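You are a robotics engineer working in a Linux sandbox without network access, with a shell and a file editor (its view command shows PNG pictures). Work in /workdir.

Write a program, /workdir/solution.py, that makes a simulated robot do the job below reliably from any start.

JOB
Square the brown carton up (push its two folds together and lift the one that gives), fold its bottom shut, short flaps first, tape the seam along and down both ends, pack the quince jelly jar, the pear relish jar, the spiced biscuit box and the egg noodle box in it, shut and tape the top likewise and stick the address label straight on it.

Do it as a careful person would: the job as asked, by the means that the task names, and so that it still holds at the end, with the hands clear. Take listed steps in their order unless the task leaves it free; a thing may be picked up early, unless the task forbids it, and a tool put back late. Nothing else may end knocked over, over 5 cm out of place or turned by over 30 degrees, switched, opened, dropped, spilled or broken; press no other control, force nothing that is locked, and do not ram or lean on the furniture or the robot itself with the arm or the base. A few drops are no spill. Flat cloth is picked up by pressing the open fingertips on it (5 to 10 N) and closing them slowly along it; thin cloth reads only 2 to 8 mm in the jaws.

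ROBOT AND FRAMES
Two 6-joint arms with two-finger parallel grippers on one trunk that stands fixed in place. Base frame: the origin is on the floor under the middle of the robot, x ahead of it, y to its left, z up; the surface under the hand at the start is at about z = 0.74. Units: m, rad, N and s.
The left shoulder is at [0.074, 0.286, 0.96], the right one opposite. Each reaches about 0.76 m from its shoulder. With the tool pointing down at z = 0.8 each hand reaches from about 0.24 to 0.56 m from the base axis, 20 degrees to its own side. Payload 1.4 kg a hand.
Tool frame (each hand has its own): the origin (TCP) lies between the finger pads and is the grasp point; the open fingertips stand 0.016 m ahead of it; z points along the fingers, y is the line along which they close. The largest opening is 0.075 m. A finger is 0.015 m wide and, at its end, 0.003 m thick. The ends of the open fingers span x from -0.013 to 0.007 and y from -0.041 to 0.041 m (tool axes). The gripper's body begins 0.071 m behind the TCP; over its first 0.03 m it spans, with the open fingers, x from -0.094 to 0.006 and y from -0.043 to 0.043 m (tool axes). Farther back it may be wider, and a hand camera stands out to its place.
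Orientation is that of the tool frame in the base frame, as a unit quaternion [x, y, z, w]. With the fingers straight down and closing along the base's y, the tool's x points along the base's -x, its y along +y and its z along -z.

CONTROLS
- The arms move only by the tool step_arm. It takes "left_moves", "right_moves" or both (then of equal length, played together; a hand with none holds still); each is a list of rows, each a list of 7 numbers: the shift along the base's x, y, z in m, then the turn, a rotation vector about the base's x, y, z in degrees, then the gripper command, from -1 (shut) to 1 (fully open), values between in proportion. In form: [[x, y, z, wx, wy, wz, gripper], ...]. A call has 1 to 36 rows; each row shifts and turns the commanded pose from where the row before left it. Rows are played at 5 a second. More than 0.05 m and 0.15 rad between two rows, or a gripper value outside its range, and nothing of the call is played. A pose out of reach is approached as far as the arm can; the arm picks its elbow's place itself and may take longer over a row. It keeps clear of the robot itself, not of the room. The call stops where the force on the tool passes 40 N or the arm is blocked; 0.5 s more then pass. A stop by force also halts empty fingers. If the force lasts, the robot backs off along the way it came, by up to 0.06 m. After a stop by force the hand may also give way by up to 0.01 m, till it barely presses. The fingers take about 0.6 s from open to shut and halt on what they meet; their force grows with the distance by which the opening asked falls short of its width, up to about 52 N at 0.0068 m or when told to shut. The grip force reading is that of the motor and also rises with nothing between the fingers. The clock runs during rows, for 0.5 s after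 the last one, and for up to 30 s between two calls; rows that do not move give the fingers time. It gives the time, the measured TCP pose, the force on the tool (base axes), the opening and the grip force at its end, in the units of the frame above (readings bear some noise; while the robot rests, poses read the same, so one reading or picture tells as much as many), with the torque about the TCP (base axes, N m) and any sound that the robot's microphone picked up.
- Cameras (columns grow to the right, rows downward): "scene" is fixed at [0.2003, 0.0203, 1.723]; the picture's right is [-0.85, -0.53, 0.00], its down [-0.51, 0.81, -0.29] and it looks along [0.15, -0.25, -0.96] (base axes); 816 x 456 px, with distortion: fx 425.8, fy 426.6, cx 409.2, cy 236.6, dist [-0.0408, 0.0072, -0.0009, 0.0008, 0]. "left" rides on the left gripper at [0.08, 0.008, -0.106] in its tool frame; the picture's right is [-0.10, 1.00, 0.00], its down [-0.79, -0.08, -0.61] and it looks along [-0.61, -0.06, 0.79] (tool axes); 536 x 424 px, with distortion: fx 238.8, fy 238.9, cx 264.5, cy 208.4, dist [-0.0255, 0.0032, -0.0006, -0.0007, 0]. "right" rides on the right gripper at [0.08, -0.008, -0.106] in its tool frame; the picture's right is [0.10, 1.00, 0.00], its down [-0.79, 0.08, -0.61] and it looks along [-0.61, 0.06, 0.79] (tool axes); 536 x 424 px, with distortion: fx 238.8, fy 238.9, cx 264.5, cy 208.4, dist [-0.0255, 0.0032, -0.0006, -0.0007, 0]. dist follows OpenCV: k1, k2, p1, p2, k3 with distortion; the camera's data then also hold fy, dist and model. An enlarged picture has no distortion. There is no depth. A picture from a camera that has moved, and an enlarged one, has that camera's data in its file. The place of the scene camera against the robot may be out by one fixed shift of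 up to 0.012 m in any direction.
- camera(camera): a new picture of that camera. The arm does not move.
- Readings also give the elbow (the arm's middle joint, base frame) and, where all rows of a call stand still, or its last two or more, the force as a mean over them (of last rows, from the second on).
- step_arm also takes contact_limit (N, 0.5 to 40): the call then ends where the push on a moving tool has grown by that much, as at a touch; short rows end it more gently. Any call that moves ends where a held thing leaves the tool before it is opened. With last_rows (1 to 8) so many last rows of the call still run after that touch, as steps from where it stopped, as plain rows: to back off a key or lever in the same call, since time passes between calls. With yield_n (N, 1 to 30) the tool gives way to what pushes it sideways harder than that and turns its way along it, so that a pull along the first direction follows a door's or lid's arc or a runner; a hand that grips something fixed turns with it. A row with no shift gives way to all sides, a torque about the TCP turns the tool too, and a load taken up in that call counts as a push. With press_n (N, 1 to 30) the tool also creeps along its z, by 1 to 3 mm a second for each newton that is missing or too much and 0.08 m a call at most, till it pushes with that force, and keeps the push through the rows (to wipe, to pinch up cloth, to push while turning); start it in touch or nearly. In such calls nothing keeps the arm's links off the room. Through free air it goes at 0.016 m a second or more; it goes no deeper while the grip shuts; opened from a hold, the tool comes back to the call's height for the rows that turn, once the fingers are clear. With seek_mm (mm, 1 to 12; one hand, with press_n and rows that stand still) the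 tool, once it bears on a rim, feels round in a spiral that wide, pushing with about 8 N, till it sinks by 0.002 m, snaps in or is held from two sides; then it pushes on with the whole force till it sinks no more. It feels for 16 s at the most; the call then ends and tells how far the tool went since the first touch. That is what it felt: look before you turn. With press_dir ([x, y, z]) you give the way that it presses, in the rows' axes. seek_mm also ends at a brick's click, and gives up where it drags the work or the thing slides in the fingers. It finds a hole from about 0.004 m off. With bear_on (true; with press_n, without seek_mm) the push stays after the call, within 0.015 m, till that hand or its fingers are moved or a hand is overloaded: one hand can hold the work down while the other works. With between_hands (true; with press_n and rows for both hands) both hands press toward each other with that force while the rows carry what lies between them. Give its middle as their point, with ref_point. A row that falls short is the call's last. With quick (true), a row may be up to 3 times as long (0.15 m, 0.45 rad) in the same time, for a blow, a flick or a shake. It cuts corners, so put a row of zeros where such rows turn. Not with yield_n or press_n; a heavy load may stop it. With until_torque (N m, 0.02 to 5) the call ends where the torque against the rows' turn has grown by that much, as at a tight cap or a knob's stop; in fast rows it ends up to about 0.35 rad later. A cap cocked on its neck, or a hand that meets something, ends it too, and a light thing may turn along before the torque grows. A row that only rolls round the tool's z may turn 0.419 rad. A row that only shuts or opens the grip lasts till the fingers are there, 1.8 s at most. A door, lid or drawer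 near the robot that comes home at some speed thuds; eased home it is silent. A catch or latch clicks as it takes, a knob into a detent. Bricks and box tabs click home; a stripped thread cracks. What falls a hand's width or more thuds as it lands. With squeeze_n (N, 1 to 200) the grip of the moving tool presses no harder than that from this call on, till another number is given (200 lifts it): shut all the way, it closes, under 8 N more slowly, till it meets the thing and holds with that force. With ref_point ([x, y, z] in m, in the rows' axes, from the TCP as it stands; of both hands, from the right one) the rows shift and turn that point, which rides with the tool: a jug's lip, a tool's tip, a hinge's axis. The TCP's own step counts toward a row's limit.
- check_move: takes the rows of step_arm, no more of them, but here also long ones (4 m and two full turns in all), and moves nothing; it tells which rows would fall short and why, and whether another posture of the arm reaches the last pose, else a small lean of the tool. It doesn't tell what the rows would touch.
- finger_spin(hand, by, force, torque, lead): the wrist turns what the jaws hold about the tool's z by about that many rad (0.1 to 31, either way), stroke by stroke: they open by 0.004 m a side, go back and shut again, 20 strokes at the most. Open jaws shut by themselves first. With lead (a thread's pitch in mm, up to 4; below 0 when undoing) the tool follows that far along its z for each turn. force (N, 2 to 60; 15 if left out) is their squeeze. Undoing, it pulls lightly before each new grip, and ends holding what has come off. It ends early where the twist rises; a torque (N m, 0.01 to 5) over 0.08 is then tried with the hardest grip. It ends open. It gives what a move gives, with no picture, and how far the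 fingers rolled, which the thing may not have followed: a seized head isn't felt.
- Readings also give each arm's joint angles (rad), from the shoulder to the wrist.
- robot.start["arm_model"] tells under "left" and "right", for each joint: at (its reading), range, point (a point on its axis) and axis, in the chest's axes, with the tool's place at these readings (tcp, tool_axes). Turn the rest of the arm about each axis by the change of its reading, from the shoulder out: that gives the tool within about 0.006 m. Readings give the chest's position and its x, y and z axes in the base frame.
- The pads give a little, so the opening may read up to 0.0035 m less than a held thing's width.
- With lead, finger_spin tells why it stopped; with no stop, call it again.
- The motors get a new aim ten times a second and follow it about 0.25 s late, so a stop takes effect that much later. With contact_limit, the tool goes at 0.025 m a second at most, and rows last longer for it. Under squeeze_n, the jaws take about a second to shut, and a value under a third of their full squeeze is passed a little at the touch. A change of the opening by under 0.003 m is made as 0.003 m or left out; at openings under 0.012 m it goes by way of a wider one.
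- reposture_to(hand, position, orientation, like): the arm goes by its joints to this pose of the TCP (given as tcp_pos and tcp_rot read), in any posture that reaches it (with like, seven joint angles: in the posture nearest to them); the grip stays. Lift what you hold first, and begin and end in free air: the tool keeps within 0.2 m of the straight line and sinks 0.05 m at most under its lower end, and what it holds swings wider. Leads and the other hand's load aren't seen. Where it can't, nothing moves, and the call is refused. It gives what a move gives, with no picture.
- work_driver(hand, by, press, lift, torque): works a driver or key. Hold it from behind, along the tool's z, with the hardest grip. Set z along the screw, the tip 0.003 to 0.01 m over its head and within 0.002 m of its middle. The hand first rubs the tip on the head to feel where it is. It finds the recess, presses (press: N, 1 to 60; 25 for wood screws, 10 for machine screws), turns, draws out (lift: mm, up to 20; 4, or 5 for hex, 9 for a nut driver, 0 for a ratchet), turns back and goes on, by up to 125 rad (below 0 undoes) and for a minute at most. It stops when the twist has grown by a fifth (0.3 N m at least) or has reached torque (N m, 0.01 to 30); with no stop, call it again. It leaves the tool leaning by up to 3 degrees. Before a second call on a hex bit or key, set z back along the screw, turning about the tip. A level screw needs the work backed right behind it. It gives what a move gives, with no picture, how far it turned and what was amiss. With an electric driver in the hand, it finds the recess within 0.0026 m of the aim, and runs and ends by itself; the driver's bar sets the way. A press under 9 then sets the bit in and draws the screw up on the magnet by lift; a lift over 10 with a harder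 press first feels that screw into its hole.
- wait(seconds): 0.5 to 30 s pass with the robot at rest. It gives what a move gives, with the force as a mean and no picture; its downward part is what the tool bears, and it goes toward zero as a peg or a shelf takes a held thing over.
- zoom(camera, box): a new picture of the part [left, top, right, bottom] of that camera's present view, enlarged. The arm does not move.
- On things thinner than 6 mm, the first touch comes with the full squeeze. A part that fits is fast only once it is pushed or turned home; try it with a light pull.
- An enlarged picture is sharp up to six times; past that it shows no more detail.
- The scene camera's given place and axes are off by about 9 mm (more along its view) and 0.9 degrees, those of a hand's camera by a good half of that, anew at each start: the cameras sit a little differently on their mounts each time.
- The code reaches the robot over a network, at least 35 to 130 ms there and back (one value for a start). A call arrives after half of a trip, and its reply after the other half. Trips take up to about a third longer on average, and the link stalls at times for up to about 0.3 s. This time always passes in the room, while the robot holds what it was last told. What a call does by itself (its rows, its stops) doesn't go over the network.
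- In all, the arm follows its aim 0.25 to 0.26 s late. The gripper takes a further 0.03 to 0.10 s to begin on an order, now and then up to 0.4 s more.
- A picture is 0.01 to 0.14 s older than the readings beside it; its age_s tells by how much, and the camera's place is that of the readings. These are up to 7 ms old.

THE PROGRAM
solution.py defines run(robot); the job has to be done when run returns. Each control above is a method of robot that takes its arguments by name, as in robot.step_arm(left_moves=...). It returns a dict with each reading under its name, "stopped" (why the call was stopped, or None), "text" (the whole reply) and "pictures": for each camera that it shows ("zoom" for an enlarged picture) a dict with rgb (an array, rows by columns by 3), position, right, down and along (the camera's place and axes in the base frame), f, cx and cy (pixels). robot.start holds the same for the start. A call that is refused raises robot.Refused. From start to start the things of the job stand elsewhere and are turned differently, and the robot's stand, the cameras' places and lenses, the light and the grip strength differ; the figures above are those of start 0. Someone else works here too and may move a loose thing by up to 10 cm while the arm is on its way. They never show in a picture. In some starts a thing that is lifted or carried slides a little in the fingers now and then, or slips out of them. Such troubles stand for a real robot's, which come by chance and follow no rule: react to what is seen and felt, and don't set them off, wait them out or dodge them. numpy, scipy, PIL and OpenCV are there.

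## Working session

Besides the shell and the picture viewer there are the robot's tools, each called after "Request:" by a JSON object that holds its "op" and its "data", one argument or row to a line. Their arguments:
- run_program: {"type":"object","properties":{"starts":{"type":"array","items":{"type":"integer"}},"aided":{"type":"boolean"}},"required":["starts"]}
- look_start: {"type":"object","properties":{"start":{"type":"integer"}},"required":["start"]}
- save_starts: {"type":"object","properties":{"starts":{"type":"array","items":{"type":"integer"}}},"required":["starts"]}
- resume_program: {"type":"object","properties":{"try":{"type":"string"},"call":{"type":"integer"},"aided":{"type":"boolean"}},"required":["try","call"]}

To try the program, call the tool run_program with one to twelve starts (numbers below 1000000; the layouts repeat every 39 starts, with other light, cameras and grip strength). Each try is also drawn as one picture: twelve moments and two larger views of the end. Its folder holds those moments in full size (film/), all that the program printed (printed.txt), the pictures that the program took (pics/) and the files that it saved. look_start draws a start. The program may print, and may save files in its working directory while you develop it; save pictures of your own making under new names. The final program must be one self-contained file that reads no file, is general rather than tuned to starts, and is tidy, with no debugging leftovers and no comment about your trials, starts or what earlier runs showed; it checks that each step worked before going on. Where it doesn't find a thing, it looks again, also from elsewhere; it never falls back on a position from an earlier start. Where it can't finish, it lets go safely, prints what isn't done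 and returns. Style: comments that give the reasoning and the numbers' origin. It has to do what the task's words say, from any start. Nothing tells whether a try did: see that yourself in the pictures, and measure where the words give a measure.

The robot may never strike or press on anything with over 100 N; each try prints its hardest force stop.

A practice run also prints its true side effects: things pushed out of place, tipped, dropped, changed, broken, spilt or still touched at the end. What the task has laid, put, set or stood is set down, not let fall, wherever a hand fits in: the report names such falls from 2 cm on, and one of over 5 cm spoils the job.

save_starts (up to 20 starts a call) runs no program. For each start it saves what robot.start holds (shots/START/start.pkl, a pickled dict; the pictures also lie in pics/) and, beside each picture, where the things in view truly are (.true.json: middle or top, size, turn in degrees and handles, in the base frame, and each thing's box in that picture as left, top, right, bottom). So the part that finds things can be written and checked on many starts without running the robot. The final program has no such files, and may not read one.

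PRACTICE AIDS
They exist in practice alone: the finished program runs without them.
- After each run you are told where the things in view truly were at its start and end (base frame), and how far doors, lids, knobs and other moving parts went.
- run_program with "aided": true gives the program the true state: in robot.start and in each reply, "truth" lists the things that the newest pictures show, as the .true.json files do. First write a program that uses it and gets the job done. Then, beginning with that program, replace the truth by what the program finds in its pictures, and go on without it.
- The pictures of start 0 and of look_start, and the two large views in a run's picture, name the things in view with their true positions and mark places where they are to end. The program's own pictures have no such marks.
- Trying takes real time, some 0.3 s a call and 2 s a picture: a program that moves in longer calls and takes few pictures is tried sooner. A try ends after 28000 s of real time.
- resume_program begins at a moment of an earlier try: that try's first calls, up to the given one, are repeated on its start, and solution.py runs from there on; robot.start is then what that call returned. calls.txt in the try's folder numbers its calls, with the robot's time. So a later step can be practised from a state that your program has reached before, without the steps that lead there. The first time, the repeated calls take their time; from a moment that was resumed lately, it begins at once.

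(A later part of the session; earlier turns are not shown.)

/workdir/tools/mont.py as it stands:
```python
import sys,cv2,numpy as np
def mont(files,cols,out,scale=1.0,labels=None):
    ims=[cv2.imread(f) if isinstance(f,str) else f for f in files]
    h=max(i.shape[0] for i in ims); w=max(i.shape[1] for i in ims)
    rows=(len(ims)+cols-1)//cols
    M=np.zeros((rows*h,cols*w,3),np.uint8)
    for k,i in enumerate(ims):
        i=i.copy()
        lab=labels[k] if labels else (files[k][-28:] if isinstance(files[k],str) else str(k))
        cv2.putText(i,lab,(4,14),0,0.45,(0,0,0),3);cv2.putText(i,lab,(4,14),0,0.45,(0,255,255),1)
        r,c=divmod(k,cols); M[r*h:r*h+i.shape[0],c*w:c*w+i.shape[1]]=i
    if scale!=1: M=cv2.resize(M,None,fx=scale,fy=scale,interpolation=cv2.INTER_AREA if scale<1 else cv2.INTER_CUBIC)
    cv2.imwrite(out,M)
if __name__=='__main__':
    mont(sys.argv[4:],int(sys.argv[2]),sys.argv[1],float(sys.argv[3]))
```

```bash
cd /workdir; for f in e11 e12 e15 e16 e19 e21 e22 e25 e26; do echo "#### $f"; cat exp/$f.py; done; cat mk.sh; cat tools/dry.py tools/lib.py tools/lay.py
```

```text
#### e11
def run(robot):
    rig,st=begin(robot,'016_start28/ck_cal.pkl'); L,R=rig.arms
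    K=tcar(); B=Pose((0.491,0.079,TABLE),rot(Z,-95))
    e=B.R[:,0]; a=B.R[:,1]
    edge=B@vec(0.105,0,0)
    K2=Pose(edge+0.097*e+((K.p-edge)@a-0.02)*a+0.002*Z,B.R)
    def hand(K,along,z):
        Rm=axes(-Z,x=-K.R[:,0]); p=K@vec(along,0,0); p[2]=z
        return Pose(p-Rm@vec(0.006,0,0.016),Rm)
    at=vec(0.006,0,0.012)
    T=hand(K,0.25,0.7435)
    print('clear',clearance(R,R.solve(T),room(),width=0.05))
    travel(rig,R,T+0.05*Z,room(),grip=0.05); rig.settle(R); rig.move(R,T,step=0.012); rig.settle(R); show(R)
    rig.move(R,hand(K,0.232,0.7435),step=0.008)
    rig.move(R,*[hand(K.toward(K2,s),0.232,0.7435) for s in (0.25,0.5,0.75,1)],step=0.008); show(R); rig.look(); tr('pushed')
    def rep(tag):
        p=K2.inv()@(R.pose@vec(0.006,0,0.016)); rig.look(); print(tag,f'[{PX.n}] tip={p} F={R.felt(at).round(1)} phi={tphi()} tilt={PX.now.get("brown carton",{}).get("tilt")}'); return p
    def push(along,z,F,rows=3):
        rig.play({R:R.line(hand(K2,along,z),rows=rows)},{R:(at,-F*e)})
    push(0.232,0.7435,5); p=rep('5N'); zoom_at(rig,K2@vec(0.07,0,0),0.17,tag='a'); ck('atboard',rig,K2)
    x0=0.232 if DRY else p[0]
    for z,F in ((0.755,5),(0.77,5),(0.77,7),(0.77,9),(0.77,12),(0.77,15)):
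        push(x0,z,F); p=rep(f'z={z} F={F}')
        if p[0]<x0-0.006: break
    zoom_at(rig,K2@vec(0.07,0,0),0.17,tag='b')
    phi0=max(20,math.degrees(math.acos(min(1,(p[0]-0.097)/0.135))))
    for phi in (45,70,90,106):
        if phi<phi0: continue
        push(0.095+0.135*cos(phi)+0.005,0.743+0.135*sin(phi)-0.015,1,rows=5); rep(f'phi {phi}')
    zoom_at(rig,K2@vec(0.07,0,0),0.17,tag='c')
    for phi in (80,60,40):
        push(0.095+0.135*cos(phi)+0.005,0.743+0.135*sin(phi)-0.015,0,rows=4)
    rig.move(R,R.target+0.02*e+0.1*Z); rep('free'); rig.robot.wait(seconds=10); rep('later'); tr()
    ck('open',rig,K2)
#### e12
def run(robot):
    rig,K2=begin(robot,'021_start28/ck_atboard.pkl'); L,R=rig.arms
    rig.look(); K=tK() if not DRY else K2; e,a=K.R[:,0],K.R[:,1]; print(K.p,heading(e))
    at=vec(0.006,0,0.012); T0=R.pose; c0=T0@vec(0.006,0,0.016); print('tip',K.inv()@c0)
    best=None
    for az in (-10,-25,-40):
      for roll in (90,-90):
        Rm=lean(heading(a)+az,48,roll); p=K@vec(0.015,-0.1185-0.012,0); p[2]=0.741
        T=at_point(p,Rm,lowest(Rm)); q=inverse(-1,T)
        if L.room(q)>0:
            c=clearance(L,q,room()+[CHEST],np.vstack(arm_balls(R,R.goal)),width=0); pass
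            if best is None or c>best[0]: best=c,T,lowest(Rm)
    _,T,low=best
    travel(rig,L,T+0.04*Z,room(),grip=0); rig.settle(L); rig.move(L,T+0.002*Z,step=0.01); rig.settle(L); show(L)
    rig.play({L:L.line(T+0.011*a,rows=5)},{L:(low,-1.5*Z)}); print(K.inv()@(L.pose@low))
    rig.play({L:L.line(T+0.011*a,rows=3)},{L:(low,3*a-3*Z)}); print(K.inv()@(L.pose@low),L.felt(low).round(1))
    ck('clamp',rig,(K,T0))
    def rep(tag):
        p=K.inv()@(R.pose@vec(0.006,0,0.016)); rig.look(); print(tag,f'[{PX.n}] tip={p} F={R.felt(at).round(1)} phi={tphi()} tilt={PX.now.get("brown carton",{}).get("tilt")}'); return p
    def arc(phi,F,rows=4,back=0):
        d=0.135*(cos(phi)-cos(2))*e+(0.135*(sin(phi)-sin(2))-0.012*min(1,max(0,phi-30)/30))*Z+back*e
        rig.play({R:R.line(Pose(T0.p+d,R.target.R),rows=rows)},{R:(at,-F*e)})
    for phi,F in ((2,8),(8,8),(15,8),(22,8),(30,7),(38,5),(45,3)):
        arc(phi,F); rep(f'phi {phi}')
    zoom_at(rig,K@vec(0.07,0,0),0.17,tag='b'); ck('half',rig,(K,T0))
    if not DRY and tphi()<20: return
    for top,hold in ((60,0),(75,0),(90,0),(108,0),(108,15)):
        for phi in range(45,top,15): arc(phi,1,2)
        arc(top,1); rep(f'top {top}')
        if hold: rig.robot.wait(seconds=hold)
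        for phi in range(top-15,44,-15): arc(phi,0,2)
        arc(40,0,3,0.02); rep('  rest')
    rig.move(R,R.target+0.1*Z); rig.move(L,L.target-0.02*a+0.04*Z); tr()
    ck('open',rig,K)
#### e15
def run(robot):
    rig,K=begin(robot,'024_start28/ck_square.pkl'); L,R=rig.arms
    K=K+0.008*K.R[:,0]; e,a=K.R[:,0],K.R[:,1]; at=vec(0.006,0,0.016)
    def st(tag): rig.look(); print(tag,f'[{PX.n}] phi={tphi()} C={PX.now.get("brown carton",{}).get("centre")} tilt={PX.now.get("brown carton",{}).get("tilt")} R={K.inv()@(R.pose@at)} F={R.felt(at).round(1)}')
    # left tip on the inside of the front bottom flap
    key,(T,_)=best_of(rig,L,[((az,t,ro),[at_point(K@vec(x,-0.108,0.003),lean(az,t,ro),lowest(lean(az,t,ro))) for x in (0.0,0.11)]) for az in range(-50,1,10) for t in (45,50,55) for ro in (90,-90)],room()+[CHEST],0,mate=False)
    low=lowest(T.R)
    travel(rig,L,T-0.04*a+0.03*Z,room()+[Box(K+0.068*Z,(0.2,0.24,0.14))]); rig.settle(L); rig.move(L,T+0.01*Z,step=0.01); rig.move(L,T,step=0.005); rig.play({L:[L.goal]*3},{L:(low,-8*Z)}); print(K.inv()@(L.pose@low),L.felt(low).round(1))
    rig.move(R,R.target+0.25*e,step=0.015); st('released'); rig.robot.wait(seconds=5); st('later')
    rig.play({L:L.line(T+0.11*e,step=0.008)+[L.solve(T+0.11*e)]*2},{L:[(low,-8*Z)]}); p=K.inv()@(L.pose@low); print(p,L.felt(low).round(1)); st('dragged')
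    K=K+e*(0.11 if DRY else (vec(*PX.T['brown carton']['centre'])-vec(0.5,-0.12,0.744))@e)
    ck('dragged',rig,(K,T+0.11*e))
    Rm=R.target.R
    def P(phi,back=0): return at_point(K@vec(0.095+(0.135-0.015*(phi>90))*cos(phi)+0.0035*sin(phi)+back,0,0.0015+(0.135-0.015*(phi>90))*sin(phi)-(0.018 if phi<=90 else 0.0035*cos(phi))),Rm,at)
    now=30 if DRY else tphi()
    for top in (90,110,130,150):
        now=min(now,top-10); rig.move(R,P(now,0.03),step=0.02)
        ps=np.linspace(now,top,2+int(top-now)//8)
        rig.move(R,*[P(p) for p in ps],step=0.015); st(f'top {top}')
        rig.move(R,P(top,0.24-0.135*(top>100)*0),step=0.015); st('  rest'); now=top-60 if DRY else tphi()
    rig.robot.wait(seconds=20); st('later'); ck('over',rig,K)
#### e16
def run(robot):
    rig,K=begin(robot,'026_start28/ck_over.pkl'); L,R=rig.arms
    K=TMAP@Pose((0.5,-0.184,0.742),rot(Z,-90)); e,a=K.R[:,0],K.R[:,1]
    def st(tag): rig.look(); print(tag,f'[{PX.n}] phi={tphi()} C={PX.now.get("brown carton",{}).get("centre")} R={K.inv()@(R.pose@at)} F={R.felt(at).round(1)}')
    Rm=axes(-Z*cos(25)-e*sin(25),x=-a); sg=np.sign(Rm[:,1]@e); at=vec(-0.001,sg*0.0375,0.016)
    def nrm(phi): return -e*sin(phi)+Z*cos(phi)
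    def P(phi,back=0): return at_point(K@vec(0.095+0.122*cos(phi),0,0.0015+0.122*sin(phi))-(0.0035+back)*nrm(phi),Rm,at)
    car=Box(K+0.068*Z,(0.21,0.24,0.14))
    travel(rig,R,P(90,0.03),room()+[car],grip=WIDEST); rig.settle(R)
    for F,hold in ((3,0),(3,25)):
        rig.move(R,*[P(p) for p in range(95,136,10)],step=0.015)
        if F: rig.play({R:[R.goal]*3},{R:(at,F*nrm(135))})
        if hold: rig.robot.wait(seconds=hold)
        st(f'F={F} hold={hold}')
        rig.move(R,*[P(p) for p in range(125,94,-10)],P(95,0.04),step=0.012); st('  rest')
    rig.move(L,L.target+0.01*Z,step=0.005); rig.move(L,L.target-0.05*a+0.03*Z); ck('sq',rig,K)
    for F in (5,10):
        phi=90 if DRY else tphi()
        if not DRY: K=tcar()
        B=Pose(K@vec(0.0675*cos(phi),0,0.069),K.R); B.p[2]=0.811
        S=turn_over(rig,B,room(),((-0.119,0.119),(-0.071,0.071)),(-0.035,0.025),55,Pose((0.44,-0.19,0),rot(Z,-85)),F=F)
        if S: break
        rig.look()
    ck('up',rig,S)
#### e19
def run(robot):
    rig,(S,g)=begin(robot,'030_start28/ck_held.pkl'); L,R=rig.arms; e,w=S.R[:,0],S.R[:,1]
    def st(tag,arm): rig.look(); tr(tag+' F=%s err=%s'%(arm.felt().round(1),(1000*(arm.pose.p-arm.target.p)).round()))
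    def longs(): return [flap_box(S,'near',0),flap_box(S,'far',0)]
    corner=S@(rot(Z,-S.skew)@Y*(HW+TH/2)+X*(HL+TH/2))
    def skewed(k):
        T=Pose(corner-S.R@(rot(Z,-k)@Y*(HW+TH/2)+X*(HL+TH/2)),S.R); T.skew=k; return T
    def pinch(k,t=15):
        F=flap_frame(skewed(k),'right',0); ac=S.R@rot(Z,-k)@Y
        return Pose(F@((FL-0.012)*Z)-0.035*ac,axes(-Z*cos(t)+ac*sin(t),x=-ac))
    T=pinch(S.skew)
    travel(rig,R,T+0.04*Z,room()+carton_boxes(S,left=0,right=0,near=0,far=0),grip=0.035); rig.settle(R); rig.move(R,T,step=0.015); rig.settle(R)
    rig.move(R,T,grip=0.008,rows=4); rig.move(R,T,grip=0,rows=3,squeeze_n=25); st('R pinch',R)
    rig.move(L,L.target,rows=2)
    rig.move(R,*[pinch(k) for k in np.linspace(S.skew,-45,8)],step=0.012); rig.settle(R); st('over',R)
    rig.move(R,pinch(-55),rows=3); rig.robot.wait(seconds=8); st('over+',R)
    rig.move(R,*[pinch(k) for k in np.linspace(-45,0,6)],step=0.012); rig.settle(R,L); st('square',R)
    rig.move(R,R.target,force=-4*Z,rows=3); S=skewed(0)
    rig.move(L,L.target,grip=0.03,rows=4); rig.move(L,L.target+0.045*Z,step=0.015); st('L off',L); S=tstand(0.17,S); ck('sq',rig,(S,g))
    PL=plan_push(rig,L,S,'left',(135,90,0,45),longs(),[lambda a,w=w:w for w in (-0.015,0,0.015)])
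    travel(rig,L,PL(0,0.02),room()+carton_boxes(S,left=0,near=0,far=0),grip=0); rig.settle(L); rig.move(L,PL(0),rows=3)
    for a0,a1 in ((0,20),(20,50),(50,90)):
        sweep(rig,L,S,'left',PL,a0,a1,1); st(f'a={a1}',L)
    if not DRY and PX.now['left bottom flap']['now']<45: return
    back=60
    for top,F in ((90,0),(110,0),(135,0),(135,3)):
        if top>90: sweep(rig,L,S,'left',PL,back,top,1,12)
        if F: rig.move(L,L.target,force=fpush(S,'left',135,F+1),rows=3)
        if top>90: st(f'top={top} F={F}',L)
        back=top-80; sweep(rig,L,S,'left',PL,top,back,0,15); st('   rest',L)
    sweep(rig,L,S,'left',PL,back,135,1,12); rig.move(L,L.target,force=-4*Z,rows=3); st('hold',L)
    rig.move(R,R.target,grip=0.03,rows=4); st('R open',R); S=tstand(0.17,S)
    Rr=R.target.R; outer=vec(-0.001,np.sign(Rr[:,1]@e)*0.015,0.016)
    def PR(a): return on_flap(S,'right',a,rot(S.R[:,1],15*min(1,a/60))@Rr,-0.028,0.054,0,outer)
    print([round(clearance(R,R.solve(PR(a)),longs(),np.vstack(arm_balls(L,L.goal)),0.03),3) for a in range(0,151,15)])
    rig.move(R,PR(0),rows=3)
    for a0,a1 in ((0,35),(35,90),(90,135)):
        sweep(rig,R,S,'right',PR,a0,a1,1); st(f'a={a1}',R)
    rig.move(R,R.target,force=fpush(S,'right',135,4),rows=3); rig.robot.wait(seconds=10); st('pressed',R)
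    sweep(rig,R,S,'right',PR,135,50,0,15); sweep(rig,L,S,'left',PL,135,50,0,15); st('   rest',L); S=tstand(0.17,S); ck('shorts',rig,(S,g)); zoom_at(rig,S.p,0.15,tag='shorts')
#### e21
def run(robot):
    rig,(S,g)=begin(robot,'031_start28/ck_sq.pkl'); L,R=rig.arms; e,w=S.R[:,0],S.R[:,1]
    rig.move(L,L.target+0.03*Z-0.1*e); travel(rig,L,PARKED,room()+carton_boxes(S,left=0,right=0,near=0,far=0))
    prefold(rig,S,'right',flap_frame(S,'right',0).inv()@R.target); S=tstand(0.17,S)
    gr=short_pinch(S,'left',8); T=flap_frame(S,'left',0)@gr
    print([round(clearance(R,R.solve(flap_frame(S,'left',a)@gr),carton_boxes(S,right=25,near=0,far=0)[1:],None,0),3) for a in (0,30,45,56)])
    travel(rig,R,T@Pose(-0.04*Z),room()+carton_boxes(S,left=0,right=25,near=0,far=0),grip=0.035); rig.settle(R); rig.move(R,T,step=0.015); rig.settle(R); pinch_shut(rig,R)
    prefold(rig,S,'left',gr); S=tstand(0.17,S); ck('pre',rig,S)
    press_shorts(rig,S,room()); S=tstand(0.17,S); ck('shorts',rig,S)
    if not DRY and min(PX.now[n+' bottom flap']['now'] for n in('left','right') if n+' bottom flap' in PX.now)<75: return
    gr=fold_long(rig,S,'near',room()); rig.move(R,R.target@Pose(-0.09*Z),step=0.02); travel(rig,R,PARKED,room()+carton_boxes(S,near=70,far=0))
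    release_long(rig,S,'near',gr); S=tstand(0.17,S); ck('near',rig,S)
    gr=fold_long(rig,S,'far',room()); release_long(rig,S,'far',gr); S=tstand(0.17,S); ck('far',rig,S); zoom_at(rig,S.p,0.15,tag='longs')
    hold_longs(rig,S,room()); S=tstand(0.17,S); ck('closed',rig,S); zoom_at(rig,S.p,0.15,tag='closed')
#### e22
def run(robot):
    rig,S=begin(robot,'033_start28/ck_shorts.pkl'); L,R=rig.arms
    gr=fold_long(rig,S,'near',room()); rig.move(R,R.target+0.05*Z,step=0.02)
    S2=Pose((0.43,-0.18,S.p[2]),rot(Z,-88)); rig.move(L,flap_frame(S2,'near',75)@gr,step=0.012); rig.settle(L); st(rig,'moved',L); S=tstand(0.17,S2); e=S.R[:,0]
    Rr=S.R@axes(vec(0,sin(24),-cos(24)),x=-Y)
    def PN(a,off=0): return on_flap(S,'near',a,Rr,0.05,0.045,off)
    rig.move(R,PN(73)+0.03*Z,grip=0); rig.settle(R); rig.move(R,PN(73),step=0.01,force=-2*Z)
    rig.move(L,L.target,grip=0.012,rows=3); rig.move(L,L.target@Pose(-0.05*Z),step=0.012); rig.move(R,PN(90),force=-8*Z,rows=4); st(rig,'R presses',R); S=tstand(0.17,S)
    gr=fold_long(rig,S,'far',room()); release_long(rig,S,'far',gr); S=tstand(0.17,S); ck('far',rig,S)
    hold_longs(rig,S,room(),x=-0.04); rig.move(R,R.target@Pose(-0.09*Z),step=0.02); travel(rig,R,PARKED,room()+carton_boxes(S)); st(rig,'R off',L); S=tstand(0.17,S); ck('closed',rig,S); zoom_at(rig,S.p,0.15,tag='closed')
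    gr=gun_fetch(rig,room(False)+carton_boxes(S)); e=S.R[:,0]
    travel(rig,R,Pose(S@vec(0.1085+0.03,0,-0.04),gwork(-e,125))@Pose(-ROLLER)@gr,room(False)+carton_boxes(S)); rig.settle(R); rig.look(); tgun(R,'ready'); ck('ready',rig,(S,gr))
    zoom_at(rig,S@vec(0.1,0,0),0.12,tag='ready')
#### e25
def run(robot):
    rig,(S,gr)=begin(robot,'034_start28/ck_ready.pkl'); L,R=rig.arms; e=S.R[:,0]; news(rig)
    g=Roller(rig,S,gr,(0.1385,0,-0.04),125); xw=HL+TH+0.01; zt=0.002+0.007; y=0.005
    rig.move(L,L.target,force=-12*Z+1*e,rows=5); st(rig,'L12',L)
    g.go(((xw+0.008,y,-0.037),125,(0,0,0))); rig.settle(R)
    for f in (0.5,1,1.5,2,2.5,3,4,5,6):
        g.go(((xw,y,-0.037),125,(-f,0,0)),tag='wall %d'%f)
        if 'heard' in rig.reply['text']: break
    shot(rig,S@vec(0.1,0,0),0.1,'touch'); x=(S.inv()@(R.pose@g.at))[0]; f=min(f+0.5,6)
    for z,df in ((-0.028,0),(-0.02,0),(-0.012,0),(-0.012,1),(-0.012,2)):
        g.go(((xw,y,z),125,(-f-df,0,0)),tag='up')
        if 'heard' in rig.reply['text']: break
    x=(S.inv()@(R.pose@g.at))[0]; g.go(((x+0.003,y,-0.01),125,(0,0,0)),tag='unload'); rig.look(); tr(); S=g.S=tstand(0.17,S)
    g.go(((xw+0.003,y,0.015),115,(0,0,0)),((0.085,y,0.022),60,(0,0,0)),tag='over'); rig.settle(R)
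    for f in (0,0.7,1.4,2,3,4,5,6,7):
        g.go(((0.085,y,zt),60,(0,0,-f)),tag='top %d'%f)
        if 'heard' in rig.reply['text']: break
    g.go(((0.075,y,zt),60,(0,0,-8)),((0.045,y,zt),60,(0,0,-8)),tag='top')
    rig.move(L,L.target,force=-2*Z,rows=4); rig.move(L,L.target+0.015*Z,rows=3); rig.move(L,L.target+0.03*Z-0.12*e); travel(rig,L,PARKED,room(False)+carton_boxes(S))
    g.go(((-0.03,y,zt),50,(0,0,-8)),((-0.088,y,zt),20,(0,0,-6)),tag='top'); shot(rig,S.p,0.13,'top'); ck('top',rig,(S,gr))
    g.go(((-0.088,y,0.018),15,(0,0,0)),((-xw-0.006,y,0.018),-5,(0,0,0)),((-xw-0.006,y,-0.01),-10,(0,0,0)),tag='over'); rig.settle(R); shot(rig,S.p,0.13,'over')
    for x,z in ((0.002,-0.012),(-0.002,-0.02),(-0.006,-0.03),(-0.01,-0.04),(-0.014,-0.05)):
        g.go(((-xw-x,y,z),-10,(0,0,0)),tag='down'); rig.look(); tr()
    shot(rig,S.p,0.13,'down'); S=g.S=tstand(0.17,S); g.p=S.inv()@(R.target@g.at)
    g.go(((-xw-0.008,y,-0.05),0,(0,0,0)),tag='off')
    for th,x in ((10,0.012),(20,0.016),(30,0.02),(40,0.024),(50,0.03),(60,0.035)):
        g.go(((-xw-x,y,-0.05),th,(0,0,0)),tag='tilt')
        if 'snap' in rig.reply['text']: break
    shot(rig,S.p,0.13,'tilt'); g.go(((-xw-0.05,y,0.06),50,(0,0,0)),((0.25,y,0.1),100,(0,0,0)),tag='away',step=0.02); shot(rig,S.p,0.13,'away')
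    travel(rig,L,eye_pose(L,S@vec(-0.25,0,0.1),S@vec(-0.1,0,-0.03)),room(False)+carton_boxes(S),grip=0.075); keep(rig.look(L),'L')
#### e26
def run(robot):
    rig,(S,gr)=begin(robot,'034_start28/ck_ready.pkl'); L,R=rig.arms; e=S.R[:,0]; news(rig)
    g=Roller(rig,S,gr,(0.1385,0,-0.04),125); xw=HL+TH+0.01; zt=0.007; y=0.005; O=(0,0,0)
    def trial(tag,way):
        for p,th in way:
            g.go(((p[0],y,p[1]),th,O),tag=tag)
            if heard(rig,'snap'): print('  CUT',tag,p,th); return True
    def stick(x0,x1,th=60):
        g.go(((x0,y,0.025),th,O),step=0.02); g.go(((x0,y,zt),th,O),((x0,y,zt),th,(0,0,-6)),((x1,y,zt),th,(0,0,-6)),tag='stick')
    g.go(((0.14,y,0.04),100,O),step=0.02); stick(0.068,0.045)
    c=trial('A',[((0.045,0.014),70),((0.015,0.014),100),((0.01,0.012),115),((0.01,0.012),125),((0.01,0.012),132),((0.01,0.013),139),((-0.005,0.013),139)]); shot(rig,S.p,0.13,'A')
    rig.move(L,L.target+0.015*Z,rows=3); rig.move(L,L.target+0.03*Z-0.12*e); travel(rig,L,PARKED,room(False)+carton_boxes(S)); rig.look(); tr('Loff')
    stick(0.03,0.02); trial('B',[((0.02,h),60) for h in (0.05,0.08,0.11,0.14,0.17)]+[((0.02+x,0.17),80) for x in (0.05,0.1,0.15,0.2,0.25)])
    stick(0.0,-0.015); trial('C',[((-0.015,0.016),60),((0.015,0.016),60),((0.04,0.016),60),((0.04,0.016),40),((0.04,0.016),20),((0.07,0.016),20),((0.12,0.016),20),((0.13,-0.02),50)])
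    g.go(((g.p[0],y,0.04),60,O),step=0.02)
    stick(-0.03,-0.068); trial('D',[((-0.068,0.014),70),((-0.13,0.012),90),((-0.135,0.008),105),((-0.135,0.004),115)]+[((-0.135,h),115) for h in (-0.003,-0.01,-0.017)]+[((-0.16,-0.017),115)]); shot(rig,S.p,0.13,'D')
    g.go(((g.p[0],y,0.05),100,O),((0.2,y,0.05),100,O),step=0.025,tag='back'); shot(rig,S.p,0.13,'back')
    G=Pose((0.4285,-0.5796,0.777),rot(Z,34.75)); gun_down(rig,G,gr,room(False)+carton_boxes(S)); S=tstand(0.17,S); ck('gundown',rig,(S,G))
    car=carton_boxes(S)
    def V(a,h,dx=0): return at_point(S.p+h*Z+dx*Y,rot(Z,a)@DOWN,vec(0,0,0.016))
    travel(rig,R,V(-20,0.03),room()+car,grip=WIDEST); rig.settle(R); rig.move(R,V(-20,0.003),step=0.008); rig.move(R,V(-20,0.003),force=-7*Z,rows=3); st(rig,'press',R)
    rig.move(R,V(25,0.003),force=-7*Z,step=0.02); st(rig,'roll45',R)
    rig.move(R,V(25,0.003),force=-14*Z,rows=3); rig.move(R,V(-20,0.003),force=-14*Z,step=0.02); st(rig,'rollback',R)
    rig.move(R,V(-20,0.003),force=-6*Z,rows=3); rig.move(R,V(-20,0.003,-0.04),force=-6*Z-2*Y,step=0.008); st(rig,'drag',R)
    rig.move(R,V(-20,0.05,-0.04)); shot(rig,S.p,0.13,'end')
#!/bin/bash
# mk.sh exp/file.py : library + dev harness + experiment -> solution.py
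cd /workdir; cat src/[a-y]_*.py src/z_dev.py "$@" > solution.py; python3 -m py_compile solution.py && echo built
"""dry.py [start] : run solution.py against a kinematic mock (catches typos and reach errors)"""
import sys,pickle,runpy,os,copy,re,json,glob,numpy as np
exec(open('/workdir/tools/lib.py').read())
class Mock:
    class Refused(Exception): pass
    def __init__(s,n,ck):
        s.start=pickle.load(open(f'/workdir/shots/{n}/start.pkl','rb')); s.t=0; s.rows=0
        T={}
        for f in glob.glob(f'/workdir/shots/{n}/pics/*.true.json'):
            for x in json.load(open(f))['things']: T[x['name']]=x
        s.truth=s.start['truth']=list(T.values())
        s.pose={h:Pose(s.start[h+'_tcp_pos'],Rotation.from_quat(s.start[h+'_tcp_rot']).as_matrix()) for h in('left','right')}; s.g={'left':1,'right':1}
        if ck:
            import types; m=sys.modules.setdefault('sol',types.ModuleType('sol')); m.__getattr__=lambda k: globals().get(k) or type(k,(),{})
            rig,_,_,T=pickle.load(open('/workdir/runs/'+ck,'rb')); del sys.modules['sol']
            s.pose={a.name:a.aim for a in rig.arms}; s.start['time_s']=s.t=1
            s.truth=s.start['truth']=list(T.values())
    def rep(s,**k):
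        r=dict(s.start); r.update(stopped=None,text='',time_s=round(s.t,1),truth=s.truth)
        for h,sd in(('left',-1),('right',1)):
            q=inverse(sd,s.pose[h]); r[h+'_joint angles']=np.insert(q,2,0).tolist(); r[h+'_tcp_pos']=s.pose[h].p.tolist(); r[h+'_tcp_rot']=Rotation.from_matrix(s.pose[h].R).as_quat().tolist(); r[h+'_gripper_width']=(s.g[h]+1)*0.0375
        r.update(k); return r
    def step_arm(s,**kw):
        for h in('left','right'):
            for r in kw.get(h+'_moves',[]):
                assert norm(r[:3])<=0.05 and norm(np.radians(r[3:6]))<=0.15 and abs(r[6])<=1
                s.pose[h]=Pose(s.pose[h].p+r[:3],turn(np.radians(r[3:6]))@s.pose[h].R); s.g[h]=r[6]
        s.t+=0.5+0.2*max(len(kw.get(h+'_moves',[])) for h in('left','right')); return s.rep()
    def wait(s,seconds): s.t+=seconds; return s.rep()
    def check_move(s,**kw): return s.rep(text='every row is in reach')
    def camera(s,camera): return s.rep(pictures={camera:s.start['pictures'][camera]})
    def zoom(s,camera,box): return s.rep(pictures={'zoom':s.start['pictures'][camera]})
src=open('/workdir/solution.py').read()
m=re.findall(r"begin\(robot, *'([^']+)'",src); ck=m[-1] if m else None
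n=int(re.search(r'start(\d+)',ck).group(1))%39 if ck else int(sys.argv[1])
os.makedirs('/tmp/dry',exist_ok=True); os.chdir('/tmp/dry')
g=runpy.run_path('/workdir/solution.py'); mk=Mock(n,ck); G=g['run'].__globals__; G['DRY']=True
if not ck:
    def nocal(rig):
        rig.play({arm: G['joint_line'](arm.side, arm.goal, G['PARKED']) for arm in rig.arms}); return []
    G['calibrate']=nocal
import io,contextlib
buf=io.StringIO()
try:
    with contextlib.redirect_stdout(buf if '-v' not in sys.argv else sys.stdout): g['run'](mk)
    print('dry run ok, robot time',round(mk.t))
except Exception:
    import traceback; print(buf.getvalue()[-600:]); print(traceback.format_exc()[-900:])
import glob,sys,pickle,json,time,os
for _f in sorted(glob.glob('/workdir/src/[a-y]_*.py')): exec(compile(open(_f).read(),_f,'exec'))
np.set_printoptions(precision=4,suppress=True,linewidth=170)
import types
_m=sys.modules.setdefault('sol',types.ModuleType('sol')); _m.__getattr__=lambda k,_g=globals(): _g[k] if k in _g else type(k,(),{})
def loadpic(path):
    j=json.load(open(path+'.json')); j['rgb']=cv2.imread(path+'.png')[...,::-1]; return j
def loadck(p): return pickle.load(open('/workdir/runs/'+p,'rb'))
def calview(rig,path,start):
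    """View of a saved picture with its calibrated pose (unloaded hand)."""
    v=View(loadpic(path)); nm=path.split('_')[-1]
    if norm(v.pose.p-rig.scene.p)<0.01: v.pose=rig.scene_error@v.pose; return v
    for arm in rig.arms:
        if nm not in (arm.name,'zoom'): continue
        m0=Pose(start[arm.name+'_tcp_pos'],Rotation.from_quat(start[arm.name+'_tcp_rot']).as_matrix()).inv()@View(start['pictures'][arm.name]).pose
        q=inverse(arm.side,v.pose@m0.inv()); v.pose=forward(arm.side,q+arm.offset+FLEX*own_weight(arm.side,q))@arm.mount; v.arm=arm; return v
def draw(v,pts,col=(255,0,0),s=1,img=None):
    for u in v.project(np.array(pts)).reshape(-1,2):
        if abs(u).max()<5000: cv2.drawMarker(v.rgb if img is None else img,(int(round((u[0]+.5)*s-.5)),int(round((u[1]+.5)*s-.5))),col,cv2.MARKER_CROSS,9,1)
def overlay(o,shapes,crop=True,size=420):
    v=o.view; img=v.rgb.copy(); P=o.place(shapes)[o.kept]; u=v.project(P); lo=np.maximum(u.min(0)-25,0).astype(int); hi=np.minimum(u.max(0)+25,v.size).astype(int)
    img=img[lo[1]:hi[1],lo[0]:hi[0]]; s=size/max(img.shape[:2]); img=cv2.resize(img,None,fx=s,fy=s,interpolation=cv2.INTER_CUBIC)
    for p,r in zip((u-lo+.5)*s-.5,o.rim): cv2.circle(img,(int(p[0]*16),int(p[1]*16)),20,(255,0,0) if r else (0,80,255),-1,cv2.LINE_AA,4)
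    out=np.zeros((size,size,3),np.uint8); out[:img.shape[0],:img.shape[1]]=img[:size,:size]; return out
def sheet(tiles,cols,path='/workdir/view/m.png'):
    tiles=list(tiles); tiles+=[tiles[0]*0]*(-len(tiles)%cols)
    cv2.imwrite(path,np.vstack([np.hstack(tiles[i:i+cols]) for i in range(0,len(tiles),cols)])[...,::-1])
def calviews(d):
    views,zooms,T=loadck(d+'/views.pkl'); rig=loadck(d+'/ck_cal.pkl')[0]
    for v in views+zooms:
        v.arm=v.arm and getattr(rig,v.arm); B=[]
        for a in rig.arms: B+=arm_balls(a,v.q+a.offset if a is v.arm else PARKED+a.offset,0.075)
        B=np.vstack(B)+(0,0,0,0.004); v.blockers=B[np.linalg.norm(B[:,:3]-v.pose.p,axis=1)>B[:,3]+0.012]
    return rig,views,zooms,{x['name'].replace('brown carton ',''):x for x in T}
exec(open('/workdir/tools/lib.py').read())
def things(n):
    T={}
    for f in glob.glob(f'/workdir/shots/{n}/pics/*.true.json'):
        for x in json.load(open(f))['things']:
            nm=x['name'].replace('brown carton ','')
            if nm=='parts board' and x['centre'][1]<-0.28: nm='gun board'
            T[nm]=x
    return T
def layout(n):
    T=things(n); o={}
    for nm,sg,d in (('front bottom flap',-1,(0,-0.0505)),('back bottom flap',1,(0.135,-0.0505)),('front top flap',1,(0,0.0505)),('back top flap',-1,(0.135,0.0505))):
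        if nm in T:
            e=sg*unit(T[nm]['axis'])*1.0; e[2]=0; e=unit(e)
            if nm in('back bottom flap',): e=unit(T[nm]['axis'])
            if nm=='front top flap': e=unit(T[nm]['axis'])
            if nm=='back top flap': e=-unit(T[nm]['axis'])
            a=cross(Z,e); p=np.array(T[nm]['pivot'])-d[0]*e-d[1]*a; p[2]=0.742; o['K']=Pose(p,np.column_stack([e,a,Z])); break
    for k,nm in (('B','parts board'),('G','blue tape gun'),('GB','gun board'),('card','leaflet'),('lab','address label'),('feed','label feeder')):
        if nm in T: o[k]=Pose(T[nm]['centre'],rot(Z,T[nm]['yaw']))
    o['T']=T
    return o
if __name__=='__main__':
  for n in range(39):
    o=layout(n); f=lambda k: '%5.2f %5.2f %4.0f'%(*o[k].p[:2],heading(o[k].R[:,0])) if k in o else ' '*16
    s=o['K']@vec(0,-0.119,0); A=o['K']@vec(-0.097,0,0)
    print('%2d K %s | B %s | G %s | card %s | strip %.2f gapA %.3f'%(n,f('K'),f('B'),f('G'),f('card'),norm(s[:2]-(0.06,0.3)),abs((o['B'].inv()@A)[0])-0.105 if 'B' in o else 9))
```

View /workdir/start0/pics/000_scene.png

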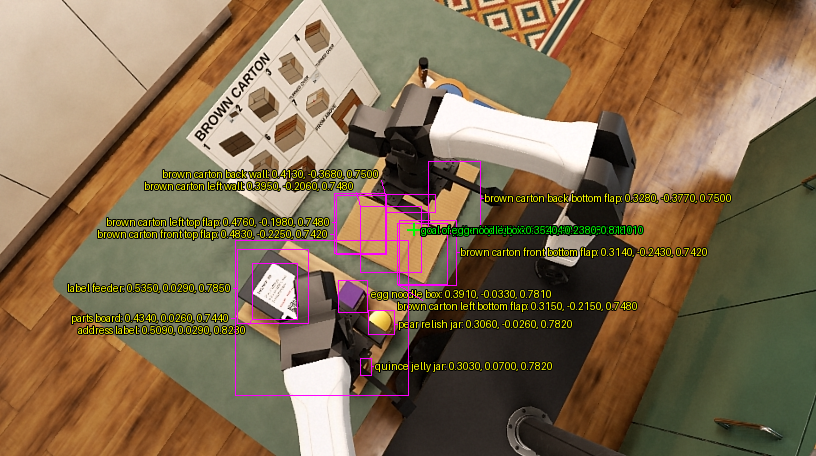

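```bash
cd /workdir; ls view | head -50; python3 tools/lay.py; ls runs/004* runs/003* | head -40
```

```text
a.jpg
a.png
b.jpg
full.pkl
m.png
 0 K  0.40 -0.23  -84 | B  0.43  0.03  -88 | G                  | card                  | strip 0.59 gapA 0.056
 1 K  0.46 -0.08  -85 | B  0.48  0.19  -95 | G                  | card                  | strip 0.48 gapA 0.067
 2 K  0.50 -0.27  -90 | B  0.53  0.00 -100 | G                  | card                  | strip 0.65 gapA 0.068
 3 K  0.42 -0.21  -83 | B  0.44  0.05  -90 | G                  | card                  | strip 0.58 gapA 0.064
 4 K  0.44 -0.07 -109 | B  0.43  0.19  -91 | G                  | card                  | strip 0.43 gapA 0.070
 5 K  0.48 -0.12  -84 | B                  | G                  | card                  | strip 0.53 gapA 9.000
 6 K  0.50 -0.15  -93 | B  0.53  0.10   99 | G                  | card                  | strip 0.54 gapA 0.039
 7 K  0.42 -0.12  -84 | B  0.44  0.14  -88 | G                  | card                  | strip 0.50 gapA 0.059
 8 K  0.52 -0.21  -67 | B  0.50  0.04  -89 | G                  | card                  | strip 0.66 gapA 0.060
 9 K  0.48 -0.17 -112 | B  0.49  0.09  -86 | G                  | card                  | strip 0.52 gapA 0.060
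10 K  0.47 -0.05  -87 | B  0.50  0.17  -89 | G                  | card                  | strip 0.46 gapA 0.020
11 K  0.35 -0.29  -67 | B                  | G                  | card                  | strip 0.67 gapA 9.000
12 K  0.48 -0.07 -101 | B  0.44  0.17  -93 | G                  | card                  | strip 0.46 gapA 0.031
13 K  0.51 -0.11 -105 | B  0.48  0.13  -86 | G                  | card                  | strip 0.51 gapA 0.047
14 K  0.51 -0.12  -90 | B  0.54  0.12  -94 | G                  | card                  | strip 0.53 gapA 0.039
15 K  0.44 -0.27  -87 | B  0.50 -0.03  -92 | G  0.47 -0.59   11 | card                  | strip 0.63 gapA 0.040
16 K  0.53 -0.26  -81 | B  0.53 -0.03  -90 | G                  | card                  | strip 0.67 gapA 0.024
17 K  0.52 -0.12 -103 | B  0.53  0.12  -93 | G                  | card                  | strip 0.52 gapA 0.038
18 K  0.37 -0.12  -95 | B  0.38  0.12  -92 | G                  | card                  | strip 0.45 gapA 0.034
19 K  0.45 -0.13  -84 | B  0.50  0.13  -90 | G                  | card                  | strip 0.52 gapA 0.056
20 K  0.46 -0.12  -88 | B  0.44  0.14  -83 | G                  | card                  | strip 0.50 gapA 0.051
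21 K  0.40 -0.10  -85 | B  0.43  0.14  -86 | G                  | card                  | strip 0.46 gapA 0.032
22 K  0.47 -0.23 -109 | B  0.48  0.03  -91 | G                  | card                  | strip 0.57 gapA 0.054
23 K  0.35 -0.28  -76 | B  0.39 -0.02  -89 | G                  | card                  | strip 0.63 gapA 0.055
24 K  0.46 -0.26  -85 | B  0.49 -0.03  -93 | G                  | card                  | strip 0.64 gapA 0.030
25 K  0.44 -0.10  -92 | B                  | G                  | card                  | strip 0.48 gapA 9.000
26 K  0.44 -0.21 -101 | B  0.44  0.03  -91 | G                  | card                  | strip 0.55 gapA 0.036
27 K  0.49 -0.21 -110 | B  0.49  0.04  -86 | G  0.48 -0.58   14 | card                  | strip 0.57 gapA 0.064
28 K  0.47 -0.17 -115 | B  0.49  0.08  -95 | G  0.47 -0.55  -11 | card                  | strip 0.52 gapA 0.054
29 K  0.49 -0.18  -95 | B  0.48  0.08  -90 | G                  | card                  | strip 0.56 gapA 0.056
30 K  0.46 -0.20 -115 | B  0.50  0.04  -91 | G                  | card                  | strip 0.54 gapA 0.044
31 K  0.46 -0.05 -122 | B  0.48  0.20  -96 | G                  | card                  | strip 0.41 gapA 0.062
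32 K  0.41 -0.12  -83 | B  0.43  0.13  -93 | G                  | card                  | strip 0.49 gapA 0.049
33 K  0.40 -0.21 -103 | B  0.45  0.04  -87 | G                  | card                  | strip 0.53 gapA 0.044
34 K  0.46 -0.09  -97 | B  0.49  0.20  -88 | G                  | card                  | strip 0.47 gapA 0.081
35 K  0.44 -0.06  -77 | B  0.43  0.18  -89 | G                  | card                  | strip 0.47 gapA 0.034
36 K  0.41 -0.17  -89 | B                  | G                  | card                  | strip 0.52 gapA 9.000
37 K  0.40 -0.08  -98 | B  0.44  0.20  -91 | G                  | card                  | strip 0.43 gapA 0.079
38 K  0.38 -0.24  -63 | B  0.44  0.02  -98 | G                  | card                  | strip 0.63 gapA 0.077
runs/003_start3:
calls.txt
film
film.png
pics
printed.txt
solution.py

runs/004_start3:
calls.txt
film
film.png
pics
printed.txt
solution.py
```

```bash
cd /workdir; ls runs; ls runs/003_start3/pics | head -30; ls runs/004_start3/pics | head -30; ls runs/005*/pics 2>/dev/null| head; cat shots/0/pics/*scene*.true.json | head -c 5000
```

```text
003_start3
004_start3
005_start7
006_start7
007_start7
008_start7
009_start7
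010_start7
011_start7
012_start2
013_start3
014_start28
015_start28
016_start28
017_start28
018_start28
019_start28
020_start28
021_start28
022_start28
023_start28
024_start28
025_start28
026_start28
027_start28
028_start28
029_start28
030_start28
031_start28
032_start28
033_start28
034_start28
035_start28
036_start28
037_start28
038_start28
039_start28
040_start11
040_start15
040_start23
040_start45
040_start70
040_start86
000_left.json
000_left.png
000_right.json
000_right.png
000_scene.json
000_scene.png
002_scene.json
002_scene.png
003_zoom.json
003_zoom.png
004_zoom.json
004_zoom.png
005_zoom.json
005_zoom.png
006_zoom.json
006_zoom.png
007_zoom.json
007_zoom.png
008_zoom.json
008_zoom.png
009_zoom.json
009_zoom.png
010_zoom.json
010_zoom.png
011_zoom.json
011_zoom.png
012_zoom.json
012_zoom.png
000_left.json
000_left.png
000_right.json
000_right.png
000_scene.json
000_scene.png
007_right.json
007_right.png
009_right.json
009_right.png
011_right.json
011_right.png
014_right.json
014_right.png
018_right.json
018_right.png
020_right.json
020_right.png
022_right.json
022_right.png
028_left.json
028_left.png
030_left.json
030_left.png
031_right.json
031_right.png
034_left.json
034_left.png
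036_left.json
036_left.png
000_left.json
000_left.png
000_right.json
000_right.png
000_scene.json
000_scene.png
002_scene.json
002_scene.png
004_left.json
004_left.png
{"time_s": 0.0, "things": [{"name": "brown carton", "centre": [0.398, -0.234, 0.742], "size": [0.19, 0.101, 0.004], "yaw": -84.0, "tilt": 0, "foot_top_z": [0.74, 0.743]}, {"name": "quince jelly jar", "centre": [0.303, 0.07, 0.782], "size": [0.051, 0.051, 0.068], "yaw": -88.0, "tilt": 0, "foot_top_z": [0.748, 0.816], "box": [360, 358, 371, 375]}, {"name": "brown carton inside", "top": [0.354, -0.238, 0.811], "size": [0.178, 0.123], "yaw": -84.0}, {"name": "pear relish jar", "centre": [0.306, -0.026, 0.782], "size": [0.051, 0.051, 0.068], "yaw": -88.0, "tilt": 0, "foot_top_z": [0.748, 0.816], "box": [368, 310, 394, 334]}, {"name": "spiced biscuit box", "centre": [0.388, 0.077, 0.776], "size": [0.075, 0.048, 0.056], "yaw": -88.0, "tilt": 0, "foot_top_z": [0.748, 0.804]}, {"name": "egg noodle box", "centre": [0.391, -0.033, 0.781], "size": [0.06, 0.044, 0.066], "yaw": -88.0, "tilt": 0, "foot_top_z": [0.748, 0.814], "box": [338, 280, 367, 312]}, {"name": "address label", "centre": [0.509, 0.029, 0.823], "size": [0.076, 0.114, 0.0], "yaw": -88.0, "tilt": 0, "foot_top_z": [0.822, 0.824], "box": [252, 263, 297, 319]}, {"name": "brown carton left bottom flap", "centre": [0.315, -0.215, 0.748], "handles": [[0.291, -0.239, 0.749]], "moves": "turns", "axis": [0.11, -0.99, 0.03], "pivot": [0.349, -0.211, 0.748], "now": 0.0, "shut_open": [90.0, 0.0], "box": [397, 223, 447, 284]}, {"name": "brown carton front bottom flap", "centre": [0.314, -0.243, 0.742], "handles": [[0.285, -0.215, 0.742]], "moves": "turns", "axis": [-0.11, 0.99, 0.0], "pivot": [0.348, -0.239, 0.742], "now": 0.0, "shut_open": [90.0, 0.0], "box": [399,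 220, 456, 285]}, {"name": "brown carton left wall", "centre": [0.395, -0.206, 0.748], "moves": "turns", "axis": [-0.99, -0.11, 0.0], "pivot": [0.403, -0.273, 0.749], "now": 2.0, "shut_open": [90.0, 0.0], "box": [360, 206, 421, 272]}, {"name": "parts board", "centre": [0.434, 0.026, 0.744], "size": [0.21, 0.33, 0.008], "yaw": -88.0, "tilt": 0, "foot_top_z": [0.74, 0.748], "box": [235, 240, 408, 395]}, {"name": "brown carton back bottom flap", "centre": [0.328, -0.377, 0.75], "handles": [[0.305, -0.41, 0.75]], "moves": "turns", "axis": [0.11, -0.99, 0.0], "pivot": [0.362, -0.373, 0.75], "now": 0.0, "shut_open": [90.0, 0.0], "box": [428, 161, 480, 233]}, {"name": "brown carton back wall", "centre": [0.413, -0.368, 0.75], "moves": "turns", "axis": [-0.99, -0.11, 0.0], "pivot": [0.423, -0.462, 0.748], "now": 178.0, "shut_open": [90.0, 0.0], "box": [385, 194, 435, 212]}, {"name": "brown carton left top flap", "centre": [0.476, -0.198, 0.748], "handles": [[0.502, -0.195, 0.748]], "moves": "turns", "axis": [-0.11, 0.99, -0.03], "pivot": [0.442, -0.201, 0.748], "now": 0.0, "shut_open": [90.0, 0.0], "box": [336, 195, 386, 254]}, {"name": "brown carton front top flap", "centre": [0.483, -0.225, 0.742], "handles": [[0.509, -0.222, 0.742]], "moves": "turns", "axis": [0.11, -0.99, 0.0], "pivot": [0.449, -0.228, 0.742], "now": 0.0, "shut_open": [90.0, 0.0], "box": [334, 193, 385, 253]}, {"name": "label feeder", "centre": [0.535, 0.029, 0.785], "size": [0.12, 0.118, 0.075], "yaw": -88.0, "tilt": 0, "foot_top_z": [0.748, 0.823], "box": [237, 249, 308, 323]}]}
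```

```bash
cd /workdir; python3 tools/mont.py view/m.png 3 0.55 runs/003_start3/pics/00[3-9]_zoom.png runs/003_start3/pics/01[0-1]_zoom.png; cat runs/023_start28/printed.txt | head -70
```

```text
[ 0.4917 -0.1286  0.745 ] -99.8411317596344
tip [ 0.2448 -0.0033 -0.0017]
 [55] l p=[ 0.3515 -0.1175  0.7559] err=[-0.2 -0.7 -0. ] rerr=[-0.2 -0.1  0. ] F=[ 0.1  0.1 -0.2] w=0.0
[ 0.0168 -0.1303 -0.0044]
[ 0.0164 -0.1299 -0.0046] [ 6.7 -1.5 -5.1]
== ck clamp call 57 t=96.7
phi 2 [59] tip=[ 0.2356  0.0097 -0.001 ] F=[-0.6  6.4  2. ] phi=2.0 tilt=2
phi 8 [61] tip=[0.2353 0.0104 0.0094] F=[-1.2  6.3  3.2] phi=2.0 tilt=2
phi 15 [63] tip=[0.2354 0.0121 0.0255] F=[-0.7  7.   1.6] phi=8.2 tilt=2
phi 22 [65] tip=[0.2309 0.012  0.0416] F=[-0.5  7.3  1.3] phi=15.3 tilt=2
phi 30 [67] tip=[0.2231 0.0141 0.0603] F=[-1.2  6.5  1.7] phi=23.5 tilt=2
phi 38 [69] tip=[0.2168 0.0149 0.073 ] F=[-1.   5.5  1. ] phi=29.6 tilt=2
phi 45 [71] tip=[0.2104 0.0138 0.0815] F=[-1.2  4.3  1. ] phi=34.5 tilt=2
== ck half call 72 t=107.3
top 60 [75] tip=[0.1945 0.0147 0.0991] F=[-0.9  4.8  0. ] phi=44.5 tilt=2
  rest [78] tip=[ 0.2329 -0.0006  0.071 ] F=[-0.6  0.2  2.1] phi=13.7 tilt=0
top 75 [82] tip=[0.1349 0.0007 0.1107] F=[-0.5 -0.1  1.7] phi=13.7 tilt=0
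  rest [86] tip=[0.2318 0.0005 0.0713] F=[-0.8  0.   2. ] phi=13.7 tilt=0
top 90 [91] tip=[0.0992 0.0005 0.1177] F=[-0.6 -0.2  1.4] phi=13.7 tilt=0
  rest [96] tip=[0.2318 0.0008 0.0704] F=[-0.9 -0.   2.5] phi=13.7 tilt=0
top 108 [103] tip=[0.0561 0.0034 0.1125] F=[-0.5 -0.1  0.8] phi=13.7 tilt=0
  rest [109] tip=[0.2319 0.0019 0.0714] F=[-0.8  0.1  2. ] phi=13.7 tilt=0
top 108 [116] tip=[0.0557 0.0034 0.1126] F=[-0.5 -0.2  0.8] phi=13.7 tilt=0
  rest [123] tip=[0.2323 0.0022 0.0719] F=[-0.7  0.2  1.6] phi=13.7 tilt=0
 [125] C=[0.508, -0.124, 0.742] yaw=-97.0 tilt=0 bbf=-0 btf=0 bw=166 fbf=-0 lbf=-0 ltf=0 lw=14 rbf=0
== ck open call 125 t=170.8
```

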